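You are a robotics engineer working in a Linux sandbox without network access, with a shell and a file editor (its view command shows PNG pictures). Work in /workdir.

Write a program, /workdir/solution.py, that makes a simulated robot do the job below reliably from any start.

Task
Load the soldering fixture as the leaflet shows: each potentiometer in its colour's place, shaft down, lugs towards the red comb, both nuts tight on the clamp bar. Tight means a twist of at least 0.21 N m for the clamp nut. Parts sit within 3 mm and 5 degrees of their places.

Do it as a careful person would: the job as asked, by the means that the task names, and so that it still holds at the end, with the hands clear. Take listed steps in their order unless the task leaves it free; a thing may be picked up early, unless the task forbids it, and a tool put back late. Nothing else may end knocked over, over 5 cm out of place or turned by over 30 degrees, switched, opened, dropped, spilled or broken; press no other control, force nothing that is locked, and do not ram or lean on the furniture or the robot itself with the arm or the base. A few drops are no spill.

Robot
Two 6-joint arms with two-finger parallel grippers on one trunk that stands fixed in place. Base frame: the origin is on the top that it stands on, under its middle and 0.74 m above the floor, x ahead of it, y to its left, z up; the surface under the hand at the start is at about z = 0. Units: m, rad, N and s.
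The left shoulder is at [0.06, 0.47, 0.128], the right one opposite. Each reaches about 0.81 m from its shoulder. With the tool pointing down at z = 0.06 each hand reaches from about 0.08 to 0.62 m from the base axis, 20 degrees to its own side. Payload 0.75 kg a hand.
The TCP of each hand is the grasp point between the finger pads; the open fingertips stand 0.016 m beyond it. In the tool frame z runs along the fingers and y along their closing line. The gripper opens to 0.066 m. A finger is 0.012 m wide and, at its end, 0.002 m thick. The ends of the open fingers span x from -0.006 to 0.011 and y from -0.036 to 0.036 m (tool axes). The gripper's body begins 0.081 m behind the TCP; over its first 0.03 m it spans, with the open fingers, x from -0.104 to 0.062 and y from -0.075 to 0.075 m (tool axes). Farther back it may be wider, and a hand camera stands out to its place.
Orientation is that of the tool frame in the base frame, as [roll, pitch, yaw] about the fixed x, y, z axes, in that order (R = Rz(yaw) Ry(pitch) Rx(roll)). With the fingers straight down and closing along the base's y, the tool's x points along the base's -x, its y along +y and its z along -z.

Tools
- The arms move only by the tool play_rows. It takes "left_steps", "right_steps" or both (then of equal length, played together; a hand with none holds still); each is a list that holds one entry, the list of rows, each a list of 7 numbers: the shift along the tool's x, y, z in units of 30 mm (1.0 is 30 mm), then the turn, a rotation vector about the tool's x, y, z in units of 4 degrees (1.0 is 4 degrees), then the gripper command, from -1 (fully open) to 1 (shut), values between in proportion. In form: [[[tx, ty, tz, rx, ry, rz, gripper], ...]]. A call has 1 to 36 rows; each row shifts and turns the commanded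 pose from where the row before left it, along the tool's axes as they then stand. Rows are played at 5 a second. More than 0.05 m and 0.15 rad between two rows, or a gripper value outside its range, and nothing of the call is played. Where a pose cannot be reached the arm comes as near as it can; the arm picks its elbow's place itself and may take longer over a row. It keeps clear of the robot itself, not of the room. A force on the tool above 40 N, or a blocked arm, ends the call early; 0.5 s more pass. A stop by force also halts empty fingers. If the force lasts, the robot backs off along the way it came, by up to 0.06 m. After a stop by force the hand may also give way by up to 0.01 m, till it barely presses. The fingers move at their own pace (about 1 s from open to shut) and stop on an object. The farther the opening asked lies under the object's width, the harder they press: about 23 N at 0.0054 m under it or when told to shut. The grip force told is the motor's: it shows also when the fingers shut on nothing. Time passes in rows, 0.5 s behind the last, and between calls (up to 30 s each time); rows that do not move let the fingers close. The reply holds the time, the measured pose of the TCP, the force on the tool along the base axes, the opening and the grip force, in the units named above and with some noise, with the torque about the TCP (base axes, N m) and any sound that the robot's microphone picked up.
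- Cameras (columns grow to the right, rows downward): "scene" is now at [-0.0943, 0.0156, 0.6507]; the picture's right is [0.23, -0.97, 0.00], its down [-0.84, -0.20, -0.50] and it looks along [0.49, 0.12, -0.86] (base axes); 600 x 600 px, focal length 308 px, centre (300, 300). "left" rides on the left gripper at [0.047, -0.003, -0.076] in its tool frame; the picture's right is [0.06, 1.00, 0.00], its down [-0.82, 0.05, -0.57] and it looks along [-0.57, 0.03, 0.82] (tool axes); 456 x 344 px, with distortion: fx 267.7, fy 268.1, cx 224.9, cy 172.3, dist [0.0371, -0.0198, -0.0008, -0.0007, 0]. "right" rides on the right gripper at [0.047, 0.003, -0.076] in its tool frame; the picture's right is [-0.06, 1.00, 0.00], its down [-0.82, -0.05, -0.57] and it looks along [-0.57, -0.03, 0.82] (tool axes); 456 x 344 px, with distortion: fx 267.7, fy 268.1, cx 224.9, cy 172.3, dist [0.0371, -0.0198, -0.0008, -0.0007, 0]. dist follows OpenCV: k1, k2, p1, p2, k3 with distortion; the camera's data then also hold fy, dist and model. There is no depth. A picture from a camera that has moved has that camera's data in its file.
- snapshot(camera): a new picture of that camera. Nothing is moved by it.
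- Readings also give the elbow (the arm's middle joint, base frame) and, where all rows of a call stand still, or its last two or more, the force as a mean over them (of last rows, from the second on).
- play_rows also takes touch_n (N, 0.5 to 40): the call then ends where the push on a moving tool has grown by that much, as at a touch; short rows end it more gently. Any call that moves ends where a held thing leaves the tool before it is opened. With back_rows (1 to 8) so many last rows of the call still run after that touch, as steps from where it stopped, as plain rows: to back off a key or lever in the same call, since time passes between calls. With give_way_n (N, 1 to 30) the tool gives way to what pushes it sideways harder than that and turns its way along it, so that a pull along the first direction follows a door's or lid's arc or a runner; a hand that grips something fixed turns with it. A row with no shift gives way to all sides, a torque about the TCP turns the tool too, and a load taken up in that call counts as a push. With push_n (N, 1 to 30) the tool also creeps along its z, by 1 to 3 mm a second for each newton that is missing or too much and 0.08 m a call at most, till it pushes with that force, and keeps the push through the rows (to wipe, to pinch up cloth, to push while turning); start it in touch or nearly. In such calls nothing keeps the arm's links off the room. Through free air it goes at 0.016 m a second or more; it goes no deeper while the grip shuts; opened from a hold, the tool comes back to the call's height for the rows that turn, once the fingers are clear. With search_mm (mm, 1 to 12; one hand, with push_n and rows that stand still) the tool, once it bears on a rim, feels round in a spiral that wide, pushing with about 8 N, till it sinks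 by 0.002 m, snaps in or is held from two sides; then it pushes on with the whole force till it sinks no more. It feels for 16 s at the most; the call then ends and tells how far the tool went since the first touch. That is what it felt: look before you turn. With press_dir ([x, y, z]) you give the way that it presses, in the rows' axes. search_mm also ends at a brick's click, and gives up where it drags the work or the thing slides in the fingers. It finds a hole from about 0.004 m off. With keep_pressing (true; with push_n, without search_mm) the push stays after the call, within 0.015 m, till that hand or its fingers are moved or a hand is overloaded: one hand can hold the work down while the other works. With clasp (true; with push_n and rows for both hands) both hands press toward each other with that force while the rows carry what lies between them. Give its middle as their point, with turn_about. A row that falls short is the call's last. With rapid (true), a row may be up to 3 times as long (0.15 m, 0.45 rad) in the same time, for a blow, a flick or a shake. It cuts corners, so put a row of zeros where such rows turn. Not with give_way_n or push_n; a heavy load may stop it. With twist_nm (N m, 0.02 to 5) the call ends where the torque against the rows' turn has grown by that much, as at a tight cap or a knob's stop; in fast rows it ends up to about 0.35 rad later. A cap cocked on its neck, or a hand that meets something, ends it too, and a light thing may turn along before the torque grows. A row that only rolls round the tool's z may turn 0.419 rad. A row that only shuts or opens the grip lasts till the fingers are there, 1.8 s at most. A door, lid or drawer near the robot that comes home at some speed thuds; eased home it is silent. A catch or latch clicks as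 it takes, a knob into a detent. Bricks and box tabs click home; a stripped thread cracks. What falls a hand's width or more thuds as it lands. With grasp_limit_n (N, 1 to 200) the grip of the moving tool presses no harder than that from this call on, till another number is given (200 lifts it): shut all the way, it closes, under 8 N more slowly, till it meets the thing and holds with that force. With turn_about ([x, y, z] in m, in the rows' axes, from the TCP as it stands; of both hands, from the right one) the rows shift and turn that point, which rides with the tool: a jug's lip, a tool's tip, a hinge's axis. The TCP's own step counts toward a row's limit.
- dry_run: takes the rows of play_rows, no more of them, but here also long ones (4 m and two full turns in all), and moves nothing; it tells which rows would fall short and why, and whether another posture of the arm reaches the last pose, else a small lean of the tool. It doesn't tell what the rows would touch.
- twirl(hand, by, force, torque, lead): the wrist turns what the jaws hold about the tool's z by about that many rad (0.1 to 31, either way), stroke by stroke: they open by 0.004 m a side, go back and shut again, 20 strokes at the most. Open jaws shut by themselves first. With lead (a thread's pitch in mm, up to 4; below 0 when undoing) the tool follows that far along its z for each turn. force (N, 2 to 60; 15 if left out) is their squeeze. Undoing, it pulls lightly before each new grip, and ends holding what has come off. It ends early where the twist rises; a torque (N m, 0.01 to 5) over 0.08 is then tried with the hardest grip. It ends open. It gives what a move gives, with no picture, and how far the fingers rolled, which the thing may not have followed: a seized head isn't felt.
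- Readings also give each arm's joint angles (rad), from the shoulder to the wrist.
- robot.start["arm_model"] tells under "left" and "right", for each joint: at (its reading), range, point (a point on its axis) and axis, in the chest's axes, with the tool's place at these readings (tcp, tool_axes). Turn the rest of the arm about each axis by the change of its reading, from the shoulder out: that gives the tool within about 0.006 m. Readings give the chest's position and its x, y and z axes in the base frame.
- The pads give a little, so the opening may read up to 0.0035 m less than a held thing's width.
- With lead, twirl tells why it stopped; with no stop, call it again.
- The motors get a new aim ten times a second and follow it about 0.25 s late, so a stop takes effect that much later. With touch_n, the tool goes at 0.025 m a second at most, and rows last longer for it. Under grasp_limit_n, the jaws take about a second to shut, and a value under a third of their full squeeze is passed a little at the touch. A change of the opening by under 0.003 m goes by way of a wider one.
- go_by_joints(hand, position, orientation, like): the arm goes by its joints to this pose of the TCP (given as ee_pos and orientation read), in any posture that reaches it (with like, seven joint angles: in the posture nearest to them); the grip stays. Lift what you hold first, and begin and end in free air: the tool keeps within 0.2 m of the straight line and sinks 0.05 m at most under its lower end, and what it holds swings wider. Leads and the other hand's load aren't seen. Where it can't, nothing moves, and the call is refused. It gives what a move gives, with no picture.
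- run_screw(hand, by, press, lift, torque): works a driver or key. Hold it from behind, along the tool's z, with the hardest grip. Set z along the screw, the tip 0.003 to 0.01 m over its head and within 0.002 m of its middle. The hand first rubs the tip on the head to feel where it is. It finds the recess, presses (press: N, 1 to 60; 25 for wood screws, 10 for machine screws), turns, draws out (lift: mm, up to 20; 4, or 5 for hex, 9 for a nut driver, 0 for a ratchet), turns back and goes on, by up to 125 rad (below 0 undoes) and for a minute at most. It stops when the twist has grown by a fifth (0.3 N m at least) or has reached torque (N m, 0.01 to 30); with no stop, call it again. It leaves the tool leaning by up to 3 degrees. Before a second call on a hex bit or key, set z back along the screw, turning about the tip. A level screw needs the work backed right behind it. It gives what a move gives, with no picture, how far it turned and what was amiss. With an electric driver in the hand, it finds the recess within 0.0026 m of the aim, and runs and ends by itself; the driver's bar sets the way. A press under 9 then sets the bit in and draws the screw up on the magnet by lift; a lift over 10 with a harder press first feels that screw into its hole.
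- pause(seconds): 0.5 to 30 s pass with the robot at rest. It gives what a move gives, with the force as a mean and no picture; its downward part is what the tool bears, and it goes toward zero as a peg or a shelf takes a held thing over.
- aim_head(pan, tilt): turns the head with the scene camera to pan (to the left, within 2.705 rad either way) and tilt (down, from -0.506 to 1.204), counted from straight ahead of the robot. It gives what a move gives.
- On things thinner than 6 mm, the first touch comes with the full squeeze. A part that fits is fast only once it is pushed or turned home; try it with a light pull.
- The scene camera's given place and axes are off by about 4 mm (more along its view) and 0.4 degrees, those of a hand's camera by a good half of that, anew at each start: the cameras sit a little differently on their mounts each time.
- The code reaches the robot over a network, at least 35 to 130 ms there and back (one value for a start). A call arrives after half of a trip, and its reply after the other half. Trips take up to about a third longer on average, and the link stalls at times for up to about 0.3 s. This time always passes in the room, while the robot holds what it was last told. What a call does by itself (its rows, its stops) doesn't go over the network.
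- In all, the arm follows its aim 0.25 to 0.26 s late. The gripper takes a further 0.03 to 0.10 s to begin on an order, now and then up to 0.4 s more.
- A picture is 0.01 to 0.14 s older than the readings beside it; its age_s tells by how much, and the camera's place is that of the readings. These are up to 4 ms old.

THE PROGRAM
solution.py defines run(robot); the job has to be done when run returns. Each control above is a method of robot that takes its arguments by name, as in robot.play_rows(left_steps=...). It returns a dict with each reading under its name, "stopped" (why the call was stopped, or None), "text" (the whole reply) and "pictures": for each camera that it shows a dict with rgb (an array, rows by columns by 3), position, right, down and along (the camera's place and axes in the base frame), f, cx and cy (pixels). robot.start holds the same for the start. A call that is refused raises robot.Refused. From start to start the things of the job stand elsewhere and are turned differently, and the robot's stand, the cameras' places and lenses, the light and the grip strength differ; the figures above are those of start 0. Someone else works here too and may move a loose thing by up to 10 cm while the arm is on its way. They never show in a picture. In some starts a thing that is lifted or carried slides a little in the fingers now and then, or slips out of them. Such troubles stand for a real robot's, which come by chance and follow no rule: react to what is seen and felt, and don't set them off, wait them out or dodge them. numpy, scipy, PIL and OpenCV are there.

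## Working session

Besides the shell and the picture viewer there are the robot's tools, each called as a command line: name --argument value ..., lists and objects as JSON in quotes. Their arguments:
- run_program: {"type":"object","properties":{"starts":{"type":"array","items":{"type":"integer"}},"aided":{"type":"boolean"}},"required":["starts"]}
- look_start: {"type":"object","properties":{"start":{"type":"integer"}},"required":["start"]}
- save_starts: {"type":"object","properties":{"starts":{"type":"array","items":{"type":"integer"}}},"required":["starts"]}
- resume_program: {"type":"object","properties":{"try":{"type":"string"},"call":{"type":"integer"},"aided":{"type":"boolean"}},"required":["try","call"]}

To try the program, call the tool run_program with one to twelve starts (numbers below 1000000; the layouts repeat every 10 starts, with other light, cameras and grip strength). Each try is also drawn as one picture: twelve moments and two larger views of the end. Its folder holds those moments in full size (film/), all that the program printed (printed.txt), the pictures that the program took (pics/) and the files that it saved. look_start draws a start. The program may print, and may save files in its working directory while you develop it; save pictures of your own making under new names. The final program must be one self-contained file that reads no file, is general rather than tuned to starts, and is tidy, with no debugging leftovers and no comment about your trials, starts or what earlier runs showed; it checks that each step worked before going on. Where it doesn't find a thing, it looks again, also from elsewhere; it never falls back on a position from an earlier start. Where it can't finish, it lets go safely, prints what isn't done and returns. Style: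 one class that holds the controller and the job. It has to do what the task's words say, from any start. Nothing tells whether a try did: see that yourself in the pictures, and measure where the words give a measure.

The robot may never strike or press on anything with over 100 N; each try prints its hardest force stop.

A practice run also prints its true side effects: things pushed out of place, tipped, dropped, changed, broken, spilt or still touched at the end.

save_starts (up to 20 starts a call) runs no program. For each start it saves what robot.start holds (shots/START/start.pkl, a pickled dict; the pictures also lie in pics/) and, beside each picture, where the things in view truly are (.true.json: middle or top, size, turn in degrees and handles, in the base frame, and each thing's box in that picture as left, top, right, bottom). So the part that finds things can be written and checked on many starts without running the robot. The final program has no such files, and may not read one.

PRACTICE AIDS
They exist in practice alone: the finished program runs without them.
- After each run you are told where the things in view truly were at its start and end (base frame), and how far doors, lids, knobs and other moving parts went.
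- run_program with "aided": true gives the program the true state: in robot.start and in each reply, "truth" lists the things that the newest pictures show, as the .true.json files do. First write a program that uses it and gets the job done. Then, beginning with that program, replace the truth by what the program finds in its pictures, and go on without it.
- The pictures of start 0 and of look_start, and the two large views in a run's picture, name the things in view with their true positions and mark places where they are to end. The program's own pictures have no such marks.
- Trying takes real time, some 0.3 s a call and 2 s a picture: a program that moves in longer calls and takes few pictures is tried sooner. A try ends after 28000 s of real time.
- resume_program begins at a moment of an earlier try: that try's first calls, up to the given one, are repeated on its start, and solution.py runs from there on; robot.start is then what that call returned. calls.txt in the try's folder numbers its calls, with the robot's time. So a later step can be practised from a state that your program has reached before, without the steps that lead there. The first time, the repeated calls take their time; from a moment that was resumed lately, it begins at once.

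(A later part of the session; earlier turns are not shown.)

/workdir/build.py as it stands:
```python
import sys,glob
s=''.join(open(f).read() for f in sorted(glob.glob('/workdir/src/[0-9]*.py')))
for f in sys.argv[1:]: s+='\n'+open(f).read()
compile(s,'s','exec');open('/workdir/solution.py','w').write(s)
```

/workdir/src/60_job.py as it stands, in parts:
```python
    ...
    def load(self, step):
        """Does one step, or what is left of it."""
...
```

```bash
cd /workdir; python - <<'E'
import pickle
st,log=pickle.load(open('runs/058_start1062/log.pkl','rb'))
for i in (664,666,667): print(log[i][2]['text'][:700].replace('\n',' | '),'\n')
E
awk '/\[680 1201s\] plan/{p=1} p' runs/058_start1062/out.txt | head -12 | cut -c1-170; sed -n 1,33p src/20_class.py
```

```text
t: 1167.8 | left_ee_pos: [0.157, -0.081, 0.0519] | left_orientation: [-3.14, -0.003, 2.426] | left_wrist_force: [0.9, -2.9, 2.1] | left_wrist_torque: [0.1, 0.03, 0.03] | left_opening: 0.0406 | left_grip_force: 0.1 | left_joint angles: [1.396, 0.831, 0.0, 0.855, 0.003, 1.457, 0.679] | left_elbow: [0.106, 0.212, 0.2859] | right_ee_pos: [0.3341, -0.4154, 0.281] | right_orientation: [-3.114, 0.011, -3.095] | right_wrist_force: [1.5, 0.7, 0.7] | right_wrist_torque: [-0.01, -0.04, 0.01] | right_opening: 0.0408 | right_grip_force: 0.1 | right_joint angles: [0.216, -0.255, 0.0, 1.667, -0.03, 1.724, 0.164] | right_elbow: [0.0431, -0.4741, 0.433] | left joints allow a turn about the tool's z of: [3.665, -2.269] | chest position: [-0.000 

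t: 1169.0 | left_ee_pos: [0.157, -0.0815, 0.0522] | left_orientation: [-3.129, 0.012, 2.426] | left_wrist_force: [1.6, -9.4, -0.5] | left_wrist_torque: [0.12, 0.01, 0.01] | left_opening: 0.0406 | left_grip_force: 0.1 | left_joint angles: [1.396, 0.815, 0.0, 0.883, 0.002, 1.428, 0.679] | left_elbow: [0.105, 0.2148, 0.2899] | right_ee_pos: [0.3341, -0.4154, 0.2812] | right_orientation: [-3.114, 0.012, -3.095] | right_wrist_force: [1.4, 0.5, -0.8] | right_wrist_torque: [-0.02, -0.02, 0.02] | right_opening: 0.0408 | right_grip_force: 0.0 | right_joint angles: [0.216, -0.255, 0.0, 1.667, -0.03, 1.724, 0.166] | right_elbow: [0.042, -0.4739, 0.433] | left joints allow a turn about the tool's z of: [3.665, -2.269] | chest position: [- 

t: 1170.7 | left_ee_pos: [0.1531, -0.0815, 0.0268] | left_orientation: [-3.126, 0.019, 2.424] | left_wrist_force: [1.0, -2.9, 1.6] | left_wrist_torque: [0.07, -0.02, 0.01] | left_opening: 0.0406 | left_grip_force: 0.0 | left_joint angles: [1.403, 0.826, 0.0, 0.953, 0.0, 1.34, 0.686] | left_elbow: [0.1032, 0.2129, 0.288] | right_ee_pos: [0.334, -0.4155, 0.2815] | right_orientation: [-3.114, 0.012, -3.095] | right_wrist_force: [1.4, 0.7, 0.8] | right_wrist_torque: [-0.04, -0.04, 0.0] | right_opening: 0.0408 | right_grip_force: 0.0 | right_joint angles: [0.216, -0.255, 0.0, 1.667, -0.03, 1.724, 0.166] | right_elbow: [0.042, -0.4739, 0.433] | left joints allow a turn about the tool's z of: [3.665, -2.269] | chest position: [-0.000 

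[680 1201s] plan nut 10 146.26 -81.94 -0.09 -0.66 0.14 136.96 left grasp -0.00 -0.00 21.00 -127.28 127.28 0.00 seat 1.0
[680 1201s]   route left 0.018000000000000002 3 [146.1  -81.83  48.91] [-1.41  0.8   0.93  0.01  1.41  0.84] 0.4
[681 1209s]   glide l 23  dq [  7.29  16.05 -18.91   0.89   5.     1.92] miss mm [ 4.54 -1.62 -3.29] F [-1.2, 6.7, -0.1]
[682 1209s]   fit 212 ['left'] {'nut 10': 0.92} dl 0.77 0.20 -0.05 -0.04 0.03 0.06
[683 1210s]   glide l 1  dq [ 2.81  1.49 -9.25  2.85 -0.34 10.92] miss mm [ 2.47 -1.85  1.92] F [1.1, -8.4, -0.2]
[684 1212s]   glide l 5  dq [ 1.8  -1.28  4.06 -1.82 -2.71  7.18] miss mm [ 0.57  0.5  -0.49] F [1.1, -1.9, 1.1]
[685 1212s]   glide l 1  dq [ 0.15  0.48  8.33 -2.03 -5.08  1.01] miss mm [-0.52  1.2  -2.7 ] F [0.3, -2.9, 2.3]
[686 1214s]   glide l 1  dq [-0.2   3.04 -3.32 -0.45  6.52  0.25] miss mm [-0.32  0.7  -0.71] F [-1.1, 8.1, 0.2]
[687 1214s]   glide l 1  dq [  0.38   5.36 -12.59  -1.18   8.28   2.  ] miss mm [ 0.17 -1.1   0.72] F [-0.6, 4.8, 1.0]
[688 1215s]   glide l 1  dq [-0.3   5.72 -0.01  1.87  7.05  0.99] miss mm [-0.14  2.02 -3.14] F [-1.3, 6.2, -0.2]
[689 1216s]   glide l 1  dq [-0.1   3.48  1.25  0.83  3.68  1.14] miss mm [-0.13  1.43 -2.27] F [-0.8, 5.9, 0.0]
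[690 1217s]   glide l 1  dq [-0.41  0.24 -0.22 -1.66  1.97 -2.35] miss mm [-0.61  0.27 -0.06] F [0.1, 7.7, 0.1]
class FixtureLoader:
    """The controller of both arms and the job."""

    MATCH = 0.55  # the share of an outline that must fit
    TOUCH = 6  # N of upward force that friction alone does not give
    STROKE, EASING = 5.0, 1.5  # rad on a nut: one stroke, and the way back from tight that frees the clamp bar
    TORQUE = 0.42  # N m at the wrist, with its friction and a reserve, on a tight nut
    ARM_SPREAD = np.r_[np.array([0.7, 0.7, 1.0, 3, 3, 3]) * DEG, [7 * MM] * 3, [0.4 * DEG] * 3]
    PLAY_SPREAD = np.r_[[0.6 * MM] * 3, [0.15 * DEG] * 3]
    MOUNT_SPREAD = np.r_[[2.5 * MM] * 3, [0.25 * DEG] * 3]
    SCENE_SPREAD = np.r_[4 * MM, 4 * MM, 7 * MM, [0.45 * DEG] * 3]

    UPPER_ARM_BULK = bulk([((-15, -60, -30), (30, 60, 310)), ((0, -55, 270), (95, 55, 330))], 400)
    FOREARM_BULK = bulk([((-35, -45, -20), (35, 45, 330))], 60)
    TRUNK_BULK = bulk([((-55, -55, 0), (55, 55, 25)), ((-55, -36, 0), (36, 36, 115)),
                       ((-105, -30, 90), (-10, 30, 270)), ((-170, -30, 270), (-70, 30, 480))], 30)
    BASE_BULK = bulk([((-105, -48, 0), (105, 48, 20)), ((-48, -105, 0), (48, 105, 20)), ((-80, -80, 0), (80, 80, 20)),
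                      ((-195, -60, 0), (72, 60, 80)), ((-50, -75, 0), (50, 75, 150))], 15)
    VAGUE_BULK = bulk([((-17, -17, 0), (17, 17, 34))])
    LEAFLET_BULK = bulk([((-218, 0, 0), (218, 120, 307))], 12)
    WALLS_BULK = bulk([((-900, -900, 0), (-460, 900, 900)), ((-900, 375, 0), (900, 900, 900))], 2000)
    CLUTTER_BULK = bulk([((-460, 215, 0), (-335, 375, 50)), ((-345, 300, 0), (-225, 375, 50)), ((240, 305, 0), (350, 375, 50)),
                         ((335, 215, 0), (580, 375, 50)), ((450, -130, 0), (900, 140, 14)), ((461, -120, 0), (900, 130, 45)),
                         ((580, 195, 0), (900, 375, 70)), ((580, 230, 0), (900, 375, 270))], 15)

    # Points in the tool frame, and how far the robot itself keeps each from the foot of its arm.
    KEEP_OFF = np.array([(0, 38, -31, 150), (0, -38, -31, 150), (64, 24, -78, 118), (64, -24, -78, 118),
                         (-86, 0, -137, 166)]) * MM

    RISING_LAG = np.array([-2.5, 0, -3.5, -2, -3, -1.5]) * 1e-3
    FALLING_LAG = np.array([2.5, 4, 10.5, 3, 5.5, 3]) * 1e-3
    POSTURES = np.array([(-2.2, 2.2), (-1.2, 1.12), (0.55, 2.95), (-2.0, 2.0), (0.3, 2.08), (-2.92, 2.92)])
```

```bash
cd /workdir && python build.py && python -c "
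import ast,sys
s=open('solution.py').read()
ast.parse(s)
import solution
print(len(s.splitlines()), [n for n in dir(solution) if not n.startswith('_')][:80])
" && wc -l src/*.py
```

```text
2304 ['BARS', 'BENCH_X', 'BENCH_Y', 'BODY', 'CLAMP_TOP', 'COLOURS', 'ConvexHull', 'Counter', 'DEG', 'ELBOW_OFFSET', 'ENDS', 'FOREARM', 'FULL_OPENING', 'FixtureLoader', 'GAMMA', 'HEIGHT', 'KNURL', 'LEANS', 'LIFTING_REACH', 'LOWERING_REACH', 'MM', 'Move', 'NEST_TOP', 'PIN_TOP', 'PIN_X', 'PIN_Y', 'PITCH', 'PLACES_X', 'PLACE_COLOURS', 'PLATE_TOP', 'POT_TOP', 'Rotation', 'SHAFT', 'SIDE', 'STUD_TOP', 'STUD_X', 'SimpleNamespace', 'UPPER_ARM', 'VIEW_LEANS', 'WIDTH', 'WRIST_TO_TCP', 'adjoint', 'apply', 'bar_grasps', 'box', 'bulk', 'crossings', 'cv2', 'cylinder', 'defaultdict', 'dijkstra', 'disc', 'distance', 'frame', 'grasp_at', 'grasps', 'gripper_bulk', 'in_units', 'inverse', 'islice', 'lean_of', 'least_distance', 'lru_cache', 'merged', 'namedtuple', 'np', 'part_shapes', 'pot_rests', 'pot_surface', 'product', 'quarter_of', 'ramp', 'rolled', 'run', 'section', 'shape', 'shift', 'spin', 'suppress', 'takewhile']
   114 src/00_head.py
   237 src/10_shapes.py
   474 src/20_class.py
   318 src/25_find.py
   148 src/30_motion.py
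   121 src/35_plan.py
   143 src/40_look.py
   538 src/50_handle.py
   211 src/60_job.py
  2304 total
```

run_program --starts '[91,92,93,94,95,96,97,98,99,300]' --aided false

```text
start 91: the program ran to its end; ended at 1050 s after 686 calls; force stops 0; side effects: none; picture: runs/059_start91/film.png
truly, at the start (base frame, m): nest bar middle [0.224, -0.045, 0.013], turned 4.0 degrees; clamp bar middle [0.252, -0.11, 0.007], turned 0.0 degrees; lead comb middle [0.315, -0.159, 0.014], turned -4.0 degrees; green potentiometer middle [0.193, 0.241, 0.016], turned -79.0 degrees; green potentiometer middle [0.412, 0.235, 0.016], turned -93.0 degrees; blue potentiometer middle [0.292, 0.531, 0.016], turned 51.0 degrees; green potentiometer middle [0.197, 0.316, 0.016], turned 99.0 degrees; blue potentiometer middle [0.348, 0.576, 0.016], turned -82.0 degrees; blue potentiometer middle [0.154, 0.377, 0.016], turned 43.0 degrees; green potentiometer middle [0.199, 0.165, 0.016], turned -40.0 degrees; blue potentiometer middle [0.377, 0.332, 0.016], turned -28.0 degrees; clamp nut middle [0.375, 0.018, 0.008], turned -26.0 degrees; clamp nut middle [0.364, 0.128, 0.008], turned 135.0 degrees; spacer middle [0.273, -0.418, 0.017], turned 90.0 degrees; thumb nut middle [0.338, -0.418, 0.008], turned 90.0 degrees; spacer middle [0.208, -0.418, 0.017], turned 90.0 degrees
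truly, at the end (base frame, m): nest bar middle [0.298, 0.179, 0.025], turned -90.0 degrees; clamp bar middle [0.299, 0.18, 0.053], turned -90.0 degrees; lead comb middle [0.233, 0.18, 0.026], turned -90.0 degrees; green potentiometer middle [0.293, 0.101, 0.03], turned -90.0 degrees; blue potentiometer middle [0.292, 0.132, 0.03], turned -90.0 degrees; blue potentiometer middle [0.292, 0.07, 0.03], turned -90.0 degrees; blue potentiometer middle [0.293, 0.164, 0.03], turned -90.0 degrees; clamp nut middle [0.298, 0.038, 0.067], turned 134.0 degrees; clamp nut middle [0.298, 0.322, 0.067], turned -132.0 degrees; spacer middle [0.273, -0.418, 0.017], turned 90.0 degrees; thumb nut middle [0.338, -0.418, 0.008], turned 90.0 degrees; potentiometer rack middle [0.288, 0.455, 0.012], turned -90.0 degrees; thumb nut middle [0.403, -0.418, 0.008], turned 90.0 degrees; dimmer board middle [0.308, -0.315, 0.029], turned 0.0 degrees; spacer middle [0.208, -0.418, 0.017], turned 90.0 degrees; dimmer panel middle [0.398, -0.61, 0.024], turned -90.0 degrees
The fixture is loaded and both nuts are tight.

start 92: the program ran to its end; ended at 1264 s after 777 calls; force stops 0; side effects: none; picture: runs/059_start92/film.png
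truly, at the start (base frame, m): nest bar middle [0.404, -0.125, 0.013], turned 0.0 degrees; clamp bar middle [0.349, -0.182, 0.007], turned -5.0 degrees; lead comb middle [0.34, -0.265, 0.014], turned 169.0 degrees; green potentiometer middle [0.335, 0.329, 0.016], turned -86.0 degrees; green potentiometer middle [0.198, 0.544, 0.016], turned -38.0 degrees; blue potentiometer middle [0.44, 0.184, 0.016], turned 149.0 degrees; green potentiometer middle [0.451, 0.461, 0.016], turned 59.0 degrees; blue potentiometer middle [0.162, 0.268, 0.016], turned 48.0 degrees; blue potentiometer middle [0.092, 0.336, 0.016], turned 16.0 degrees; green potentiometer middle [0.19, 0.143, 0.016], turned -56.0 degrees; blue potentiometer middle [0.43, 0.312, 0.016], turned 55.0 degrees; clamp nut middle [0.327, -0.067, 0.008], turned -106.0 degrees; clamp nut middle [0.395, 0.019, 0.008], turned -21.0 degrees; thumb nut middle [0.403, -0.468, 0.008], turned 90.0 degrees; thumb nut middle [0.338, -0.468, 0.008], turned 90.0 degrees; spacer middle [0.273, -0.468, 0.017], turned 90.0 degrees
truly, at the end (base frame, m): nest bar middle [0.299, 0.13, 0.025], turned -90.0 degrees; clamp bar middle [0.299, 0.13, 0.053], turned -90.0 degrees; lead comb middle [0.233, 0.13, 0.026], turned -90.0 degrees; blue potentiometer middle [0.293, 0.114, 0.03], turned -90.0 degrees; blue potentiometer middle [0.293, 0.021, 0.03], turned -90.0 degrees; green potentiometer middle [0.292, 0.052, 0.03], turned -90.0 degrees; blue potentiometer middle [0.293, 0.083, 0.03], turned -90.0 degrees; clamp nut middle [0.298, -0.012, 0.067], turned 109.0 degrees; clamp nut middle [0.298, 0.272, 0.067], turned 110.0 degrees; dimmer board middle [0.308, -0.365, 0.029], turned 0.0 degrees; potentiometer rack middle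 [0.288, 0.405, 0.012], turned -90.0 degrees; spacer middle [0.273, -0.468, 0.017], turned 90.0 degrees; thumb nut middle [0.338, -0.468, 0.008], turned 90.0 degrees; thumb nut middle [0.403, -0.468, 0.008], turned 90.0 degrees; spacer middle [0.208, -0.468, 0.017], turned 90.0 degrees; eyelet box middle [0.558, -0.373, 0.028], turned -94.0 degrees
trouble: a green part was not where it had been seen
trouble: the green part has been moved
trouble: a green part was not where it had been seen
The fixture is loaded and both nuts are tight.

start 93: the program ran to its end; ended at 1345 s after 793 calls; force stops 0; side effects: none; picture: runs/059_start93/film.png
truly, at the start (base frame, m): nest bar middle [0.194, -0.091, 0.013], turned -179.0 degrees; clamp bar middle [0.132, -0.176, 0.007], turned -3.0 degrees; lead comb middle [0.291, -0.245, 0.014], turned 3.0 degrees; green potentiometer middle [0.552, 0.407, 0.016], turned 24.0 degrees; green potentiometer middle [0.308, 0.35, 0.02], turned 99.0 degrees; blue potentiometer middle [0.129, 0.078, 0.016], turned -98.0 degrees; green potentiometer middle [0.357, 0.516, 0.016], turned 78.0 degrees; blue potentiometer middle [0.381, 0.218, 0.016], turned -108.0 degrees; blue potentiometer middle [0.28, 0.299, 0.02], turned -148.0 degrees; green potentiometer middle [0.342, 0.291, 0.016], turned -17.0 degrees; blue potentiometer middle [0.133, 0.307, 0.016], turned 105.0 degrees; clamp nut middle [0.419, 0.29, 0.008], turned 19.0 degrees; clamp nut middle [0.399, -0.055, 0.008], turned 60.0 degrees; thumb nut middle [0.403, -0.468, 0.008], turned 90.0 degrees; thumb nut middle [0.338, -0.468, 0.008], turned 90.0 degrees; spacer middle [0.273, -0.468, 0.017], turned 90.0 degrees
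truly, at the end (base frame, m): nest bar middle [0.298, 0.13, 0.025], turned -90.0 degrees; clamp bar middle [0.299, 0.129, 0.053], turned -90.0 degrees; lead comb middle [0.233, 0.13, 0.026], turned 90.0 degrees; green potentiometer middle [0.292, 0.052, 0.03], turned -90.0 degrees; blue potentiometer middle [0.292, 0.115, 0.03], turned -90.0 degrees; blue potentiometer middle [0.292, 0.084, 0.03], turned -90.0 degrees; blue potentiometer middle [0.291, 0.021, 0.03], turned -90.0 degrees; clamp nut middle [0.298, 0.272, 0.067], turned 110.0 degrees; clamp nut middle [0.298, -0.012, 0.067], turned -137.0 degrees; dimmer board middle [0.308, -0.365, 0.029], turned 0.0 degrees; spacer middle [0.273, -0.468, 0.017], turned 90.0 degrees; potentiometer rack middle [0.288, 0.405, 0.012], turned -90.0 degrees; thumb nut middle [0.338, -0.468, 0.008], turned 90.0 degrees; thumb nut middle [0.403, -0.468, 0.008], turned 90.0 degrees; spacer middle [0.208, -0.468, 0.017], turned 90.0 degrees; eyelet box middle [0.558, -0.373, 0.028], turned -94.0 degrees
trouble: the clamp part has been moved
trouble: the right arm stopped: stopped in row 9 (right hand): the held thing left the tool; the commanded pose is now the measured one
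The fixture is loaded and both nuts are tight.

start 94: the program ran to its end; ended at 1169 s after 737 calls; force stops 0; side effects: none; picture: runs/059_start94/film.png
truly, at the start (base frame, m): nest bar middle [0.339, -0.12, 0.013], turned 2.0 degrees; clamp bar middle [0.272, -0.066, 0.007], turned 2.0 degrees; lead comb middle [0.306, -0.244, 0.014], turned 12.0 degrees; green potentiometer middle [0.344, 0.346, 0.016], turned -176.0 degrees; green potentiometer middle [0.191, 0.301, 0.016], turned 46.0 degrees; blue potentiometer middle [0.255, 0.105, 0.016], turned 8.0 degrees; green potentiometer middle [0.439, 0.493, 0.016], turned 122.0 degrees; blue potentiometer middle [0.323, 0.327, 0.016], turned -72.0 degrees; blue potentiometer middle [0.445, 0.282, 0.016], turned -66.0 degrees; green potentiometer middle [0.432, 0.229, 0.016], turned -100.0 degrees; blue potentiometer middle [0.472, 0.125, 0.016], turned -5.0 degrees; clamp nut middle [0.423, 0.097, 0.008], turned 33.0 degrees; clamp nut middle [0.17, 0.2, 0.008], turned -111.0 degrees; thumb nut middle [0.388, -0.468, 0.008], turned 90.0 degrees; spacer middle [0.323, -0.468, 0.017], turned 90.0 degrees; thumb nut middle [0.453, -0.468, 0.008], turned 90.0 degrees
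truly, at the end (base frame, m): nest bar middle [0.349, 0.13, 0.025], turned -90.0 degrees; clamp bar middle [0.348, 0.13, 0.053], turned -90.0 degrees; lead comb middle [0.283, 0.13, 0.026], turned 90.0 degrees; green potentiometer middle [0.343, 0.052, 0.03], turned -89.0 degrees; blue potentiometer middle [0.343, 0.021, 0.03], turned -90.0 degrees; blue potentiometer middle [0.343, 0.084, 0.03], turned -90.0 degrees; blue potentiometer middle [0.343, 0.114, 0.03], turned -90.0 degrees; clamp nut middle [0.348, 0.272, 0.067], turned -148.0 degrees; clamp nut middle [0.348, -0.012, 0.067], turned 73.0 degrees; dimmer board middle [0.358, -0.365, 0.029], turned 0.0 degrees; spacer middle [0.323, -0.468, 0.017], turned 90.0 degrees; potentiometer rack middle [0.285, 0.447, 0.012], turned -70.0 degrees; spacer middle [0.258, -0.468, 0.017], turned 90.0 degrees; thumb nut middle [0.388, -0.468, 0.008], turned 90.0 degrees; thumb nut middle [0.453, -0.468, 0.008], turned 90.0 degrees; dimmer case middle [0.293, -0.66, 0.032], turned -90.0 degrees
The fixture is loaded and both nuts are tight.

start 95: the program ran to its end; ended at 1271 s after 797 calls; force stops 0; side effects: none; picture: runs/059_start95/film.png
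truly, at the start (base frame, m): nest bar middle [0.321, -0.101, 0.013], turned -3.0 degrees; clamp bar middle [0.33, -0.146, 0.007], turned -180.0 degrees; lead comb middle [0.36, -0.234, 0.014], turned 24.0 degrees; green potentiometer middle [0.179, 0.236, 0.016], turned -158.0 degrees; green potentiometer middle [0.341, 0.517, 0.016], turned -62.0 degrees; blue potentiometer middle [0.448, 0.172, 0.016], turned 20.0 degrees; green potentiometer middle [0.35, 0.308, 0.016], turned 143.0 degrees; blue potentiometer middle [0.173, 0.3, 0.016], turned -22.0 degrees; blue potentiometer middle [0.476, 0.366, 0.016], turned 170.0 degrees; green potentiometer middle [0.387, 0.034, 0.016], turned -58.0 degrees; blue potentiometer middle [0.399, 0.113, 0.016], turned -57.0 degrees; clamp nut middle [0.168, 0.129, 0.008], turned -9.0 degrees; clamp nut middle [0.471, 0.062, 0.008], turned -13.0 degrees; potentiometer rack middle [0.338, 0.405, 0.012], turned -90.0 degrees; fixture leaflet middle [0.626, 0.146, 0.133], turned -91.0 degrees; dimmer board middle [0.358, -0.365, 0.029], turned 0.0 degrees
truly, at the end (base frame, m): nest bar middle [0.348, 0.129, 0.025], turned -90.0 degrees; clamp bar middle [0.348, 0.13, 0.053], turned 90.0 degrees; lead comb middle [0.283, 0.13, 0.026], turned -90.0 degrees; green potentiometer middle [0.342, 0.238, 0.03], turned -90.0 degrees; green potentiometer middle [0.342, 0.052, 0.03], turned -90.0 degrees; blue potentiometer middle [0.342, 0.114, 0.03], turned -90.0 degrees; green potentiometer middle [0.342, 0.144, 0.03], turned -90.0 degrees; blue potentiometer middle [0.342, 0.083, 0.03], turned -90.0 degrees; blue potentiometer middle [0.342, 0.02, 0.03], turned -90.0 degrees; green potentiometer middle [0.342, 0.207, 0.03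], turned -90.0 degrees; blue potentiometer middle [0.342, 0.175, 0.03], turned -90.0 degrees; clamp nut middle [0.348, 0.272, 0.067], turned -116.0 degrees; clamp nut middle [0.348, -0.012, 0.067], turned 48.0 degrees; potentiometer rack middle [0.338, 0.405, 0.012], turned -90.0 degrees; spacer middle [0.323, -0.468, 0.017], turned 90.0 degrees; dimmer board middle [0.358, -0.365, 0.029], turned 0.0 degrees
trouble: the right arm stopped: stopped in row 11 (right hand): the held thing left the tool; the commanded pose is now the measured one
trouble: the fingers met something above the nut part
The fixture is loaded and both nuts are tight.

start 96: the program ran to its end; ended at 1919 s after 1110 calls; force stops 0; side effects: none; picture: runs/059_start96/film.png
truly, at the start (base frame, m): nest bar middle [0.307, -0.072, 0.013], turned 7.0 degrees; clamp bar middle [0.323, -0.14, 0.007], turned 2.0 degrees; lead comb middle [0.287, -0.215, 0.014], turned -1.0 degrees; green potentiometer middle [0.451, 0.31, 0.016], turned 14.0 degrees; green potentiometer middle [0.097, 0.157, 0.016], turned 153.0 degrees; blue potentiometer middle [0.167, 0.332, 0.016], turned -28.0 degrees; green potentiometer middle [0.441, 0.018, 0.016], turned 0.0 degrees; blue potentiometer middle [0.505, 0.413, 0.016], turned -91.0 degrees; blue potentiometer middle [0.396, 0.321, 0.016], turned 41.0 degrees; green potentiometer middle [0.447, 0.198, 0.016], turned 35.0 degrees; blue potentiometer middle [0.242, 0.496, 0.016], turned 176.0 degrees; clamp nut middle [0.433, 0.094, 0.008], turned -96.0 degrees; clamp nut middle [0.198, 0.16, 0.008], turned 136.0 degrees; potentiometer rack middle [0.338, 0.405, 0.012], turned -90.0 degrees; fixture leaflet middle [0.599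, 0.134, 0.133], turned -87.0 degrees; diode box middle [0.603, 0.528, 0.021], turned -92.0 degrees
truly, at the end (base frame, m): nest bar middle [0.349, 0.129, 0.025], turned -90.0 degrees; clamp bar middle [0.348, 0.131, 0.053], turned -90.0 degrees; lead comb middle [0.283, 0.13, 0.026], turned -90.0 degrees; green potentiometer middle [0.343, 0.145, 0.03], turned -90.0 degrees; green potentiometer middle [0.343, 0.051, 0.03], turned -90.0 degrees; blue potentiometer middle [0.342, 0.113, 0.03], turned -90.0 degrees; green potentiometer middle [0.343, 0.206, 0.03], turned -90.0 degrees; blue potentiometer middle [0.343, 0.082, 0.03], turned -90.0 degrees; blue potentiometer middle [0.343, 0.02, 0.03], turned -90.0 degrees; clamp nut middle [0.348, 0.272, 0.067], turned 59.0 degrees; clamp nut middle [0.348, -0.012, 0.067], turned -40.0 degrees; potentiometer rack middle [0.338, 0.405, 0.012], turned -90.0 degrees; spacer middle [0.323, -0.468, 0.017], turned 90.0 degrees; dimmer board middle [0.358, -0.365, 0.029], turned 0.0 degrees; spacer middle [0.258, -0.468, 0.017], turned 90.0 degrees; thumb nut middle [0.388, -0.468, 0.008], turned 90.0 degrees
trouble: the green part has been moved
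trouble: the fingers met something above the green part
trouble: the fingers met something above the green part
trouble: the green part has shifted in the fingers
trouble: the green potentiometer for place 2 did not go in
trouble: the green part has been moved
trouble: a green part was not where it had been seen
trouble: a blue part was not where it had been seen
The fixture is loaded and both nuts are tight.

start 97: the program ran to its end; ended at 1128 s after 724 calls; force stops 0; side effects: none; picture: runs/059_start97/film.png
truly, at the start (base frame, m): nest bar middle [0.306, -0.049, 0.013], turned -6.0 degrees; clamp bar middle [0.36, -0.114, 0.007], turned -2.0 degrees; lead comb middle [0.367, -0.156, 0.014], turned 1.0 degrees; green potentiometer middle [0.437, 0.322, 0.016], turned 146.0 degrees; green potentiometer middle [0.193, 0.469, 0.016], turned -24.0 degrees; blue potentiometer middle [0.492, 0.278, 0.016], turned 9.0 degrees; green potentiometer middle [0.227, 0.565, 0.016], turned 143.0 degrees; blue potentiometer middle [0.462, 0.448, 0.016], turned 77.0 degrees; blue potentiometer middle [0.47, 0.191, 0.016], turned -147.0 degrees; green potentiometer middle [0.166, 0.33, 0.016], turned 102.0 degrees; blue potentiometer middle [0.507, 0.511, 0.016], turned 135.0 degrees; clamp nut middle [0.15, 0.171, 0.008], turned 57.0 degrees; clamp nut middle [0.365, -0.223, 0.008], turned 153.0 degrees; thumb nut middle [0.388, -0.418, 0.008], turned 90.0 degrees; spacer middle [0.323, -0.418, 0.017], turned 90.0 degrees; thumb nut middle [0.453, -0.418, 0.008], turned 90.0 degrees
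truly, at the end (base frame, m): nest bar middle [0.349, 0.18, 0.025], turned -90.0 degrees; clamp bar middle [0.349, 0.179, 0.053], turned -90.0 degrees; lead comb middle [0.283, 0.18, 0.026], turned -90.0 degrees; green potentiometer middle [0.343, 0.102, 0.03], turned -90.0 degrees; blue potentiometer middle [0.343, 0.133, 0.03], turned -90.0 degrees; blue potentiometer middle [0.343, 0.071, 0.03], turned -90.0 degrees; clamp nut middle [0.348, 0.322, 0.067], turned -115.0 degrees; clamp nut middle [0.348, 0.038, 0.067], turned -39.0 degrees; spacer middle [0.323, -0.418, 0.017], turned 90.0 degrees; potentiometer rack middle [0.338, 0.455, 0.012], turned -90.0 degrees; spacer middle [0.258, -0.418, 0.017], turned 90.0 degrees; thumb nut middle [0.388, -0.418, 0.008], turned 90.0 degrees; dimmer board middle [0.358, -0.315, 0.029], turned 0.0 degrees; thumb nut middle [0.453, -0.418, 0.008], turned 90.0 degrees; dimmer case middle [0.293, -0.61, 0.032], turned -90.0 degrees; dimmer panel middle [0.448, -0.61, 0.024], turned -90.0 degrees
The fixture is loaded and both nuts are tight.

start 98: the program ran to its end; ended at 1313 s after 837 calls; force stops 0; side effects: none; picture: runs/059_start98/film.png
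truly, at the start (base frame, m): nest bar middle [0.263, -0.116, 0.013], turned -1.0 degrees; clamp bar middle [0.293, -0.173, 0.007], turned 4.0 degrees; lead comb middle [0.341, -0.227, 0.014], turned -178.0 degrees; green potentiometer middle [0.1, 0.209, 0.016], turned -79.0 degrees; green potentiometer middle [0.316, 0.497, 0.016], turned 124.0 degrees; blue potentiometer middle [0.416, 0.293, 0.016], turned 110.0 degrees; green potentiometer middle [0.428, 0.186, 0.016], turned -167.0 degrees; blue potentiometer middle [0.175, 0.152, 0.016], turned -172.0 degrees; blue potentiometer middle [0.435, 0.429, 0.016], turned 26.0 degrees; green potentiometer middle [0.367, 0.313, 0.016], turned -60.0 degrees; blue potentiometer middle [0.414, 0.038, 0.016], turned -50.0 degrees; clamp nut middle [0.156, 0.296, 0.008], turned 12.0 degrees; clamp nut middle [0.159, 0.001, 0.008], turned 83.0 degrees; thumb nut middle [0.403, -0.468, 0.008], turned 90.0 degrees; thumb nut middle [0.338, -0.468, 0.008], turned 90.0 degrees; spacer middle [0.273, -0.468, 0.017], turned 90.0 degrees
truly, at the end (base frame, m): nest bar middle [0.298, 0.13, 0.025], turned -90.0 degrees; clamp bar middle [0.299, 0.129, 0.053], turned 90.0 degrees; lead comb middle [0.233, 0.13, 0.026], turned 90.0 degrees; green potentiometer middle [0.293, 0.052, 0.03], turned -90.0 degrees; blue potentiometer middle [0.292, 0.084, 0.03], turned -90.0 degrees; blue potentiometer middle [0.293, 0.114, 0.03], turned -90.0 degrees; blue potentiometer middle [0.292, 0.022, 0.03], turned -90.0 degrees; clamp nut middle [0.298, -0.012, 0.067], turned 46.0 degrees; clamp nut middle [0.298, 0.272, 0.067], turned -110.0 degrees; potentiometer rack middle [0.288, 0.405, 0.012], turned -90.0 degrees; dimmer board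 middle [0.308, -0.365, 0.029], turned 0.0 degrees; spacer middle [0.273, -0.468, 0.017], turned 90.0 degrees; thumb nut middle [0.338, -0.468, 0.008], turned 90.0 degrees; thumb nut middle [0.403, -0.468, 0.008], turned 90.0 degrees; spacer middle [0.208, -0.468, 0.017], turned 90.0 degrees; eyelet box middle [0.558, -0.373, 0.028], turned -94.0 degrees
trouble: the right nut has slid off the wrist's axis
The fixture is loaded and both nuts are tight.

start 99: the program ran to its end; ended at 1441 s after 853 calls; force stops 0; side effects: none; picture: runs/059_start99/film.png
truly, at the start (base frame, m): nest bar middle [0.259, -0.085, 0.013], turned -12.0 degrees; clamp bar middle [0.244, -0.18, 0.007], turned -8.0 degrees; lead comb middle [0.285, -0.262, 0.014], turned -2.0 degrees; green potentiometer middle [0.254, 0.522, 0.016], turned 112.0 degrees; green potentiometer middle [0.556, 0.381, 0.016], turned -153.0 degrees; blue potentiometer middle [0.417, 0.258, 0.016], turned -105.0 degrees; green potentiometer middle [0.4, 0.188, 0.016], turned 15.0 degrees; blue potentiometer middle [0.31, 0.472, 0.016], turned -8.0 degrees; blue potentiometer middle [0.164, 0.118, 0.016], turned 121.0 degrees; green potentiometer middle [0.409, 0.496, 0.016], turned 20.0 degrees; blue potentiometer middle [0.461, 0.257, 0.016], turned -18.0 degrees; clamp nut middle [0.455, 0.322, 0.008], turned -88.0 degrees; clamp nut middle [0.472, 0.104, 0.008], turned -176.0 degrees; thumb nut middle [0.388, -0.468, 0.008], turned 90.0 degrees; spacer middle [0.323, -0.468, 0.017], turned 90.0 degrees; thumb nut middle [0.453, -0.468, 0.008], turned 90.0 degrees
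truly, at the end (base frame, m): nest bar middle [0.349, 0.13, 0.025], turned -90.0 degrees; clamp bar middle [0.349, 0.13, 0.053], turned -90.0 degrees; lead comb middle [0.283, 0.13, 0.026], turned 90.0 degrees; green potentiometer middle [0.343, 0.052, 0.03], turned -90.0 degrees; blue potentiometer middle [0.343, 0.084, 0.03], turned -90.0 degrees; blue potentiometer middle [0.343, 0.021, 0.03], turned -89.0 degrees; clamp nut middle [0.348, -0.012, 0.067], turned 90.0 degrees; clamp nut middle [0.348, 0.272, 0.067], turned -81.0 degrees; dimmer board middle [0.358, -0.365, 0.029], turned 0.0 degrees; potentiometer rack middle [0.338, 0.405, 0.012], turned -90.0 degrees; spacer middle [0.323, -0.468, 0.017], turned 90.0 degrees; spacer middle [0.258, -0.468, 0.017], turned 90.0 degrees; thumb nut middle [0.388, -0.468, 0.008], turned 90.0 degrees; thumb nut middle [0.453, -0.468, 0.008], turned 90.0 degrees; dimmer case middle [0.293, -0.66, 0.032], turned -90.0 degrees; eyelet box middle [0.608, -0.373, 0.028], turned -94.0 degrees
trouble: the left arm stopped: stopped in row 30 (left hand): the held thing left the tool; the commanded pose is now the measured one
trouble: the left arm stopped: stopped in row 20 (left hand): the held thing left the tool; the commanded pose is now the measured one
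trouble: the blue part has shifted in the fingers
trouble: the blue part has been moved
trouble: the left arm stopped: stopped in row 22 (left hand): the held thing left the tool; the commanded pose is now the measured one
The fixture is loaded and both nuts are tight.

start 300: the program ran to its end; ended at 1094 s after 678 calls; force stops 0; side effects: none; picture: runs/059_start300/film.png
truly, at the start (base frame, m): nest bar middle [0.205, -0.105, 0.013], turned -4.0 degrees; clamp bar middle [0.225, -0.197, 0.007], turned 13.0 degrees; lead comb middle [0.294, -0.278, 0.014], turned -177.0 degrees; green potentiometer middle [0.141, 0.342, 0.016], turned 21.0 degrees; green potentiometer middle [0.395, 0.313, 0.016], turned 61.0 degrees; blue potentiometer middle [0.352, 0.523, 0.016], turned 94.0 degrees; green potentiometer middle [0.389, 0.175, 0.016], turned 38.0 degrees; blue potentiometer middle [0.44, 0.332, 0.016], turned -13.0 degrees; blue potentiometer middle [0.343, 0.28, 0.016], turned 44.0 degrees; green potentiometer middle [0.247, 0.542, 0.016], turned 86.0 degrees; blue potentiometer middle [0.157, 0.233, 0.016], turned -151.0 degrees; clamp nut middle [0.138, 0.082, 0.008], turned 68.0 degrees; clamp nut middle [0.377, 0.122, 0.008], turned 94.0 degrees; thumb nut middle [0.403, -0.468, 0.008], turned 90.0 degrees; thumb nut middle [0.338, -0.468, 0.008], turned 90.0 degrees; spacer middle [0.273, -0.468, 0.017], turned 90.0 degrees
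truly, at the end (base frame, m): nest bar middle [0.299, 0.13, 0.025], turned -90.0 degrees; clamp bar middle [0.299, 0.129, 0.053], turned -90.0 degrees; lead comb middle [0.233, 0.13, 0.026], turned -90.0 degrees; blue potentiometer middle [0.292, 0.022, 0.03], turned -90.0 degrees; blue potentiometer middle [0.293, 0.084, 0.03], turned -90.0 degrees; blue potentiometer middle [0.292, 0.115, 0.03], turned -90.0 degrees; green potentiometer middle [0.292, 0.053, 0.03], turned -90.0 degrees; clamp nut middle [0.298, -0.012, 0.067], turned -68.0 degrees; clamp nut middle [0.298, 0.272, 0.067], turned -152.0 degrees; potentiometer rack middle [0.288, 0.405, 0.012], turned -90.0 degrees; dimmer board middle [0.308, -0.365, 0.029], turned 0.0 degrees; spacer middle [0.273, -0.468, 0.017], turned 90.0 degrees; thumb nut middle [0.338, -0.468, 0.008], turned 90.0 degrees; thumb nut middle [0.403, -0.468, 0.008], turned 90.0 degrees; spacer middle [0.208, -0.468, 0.017], turned 90.0 degrees; eyelet box middle [0.558, -0.373, 0.028], turned -94.0 degrees
trouble: the nest part has been moved
The fixture is loaded and both nuts are tight.
```

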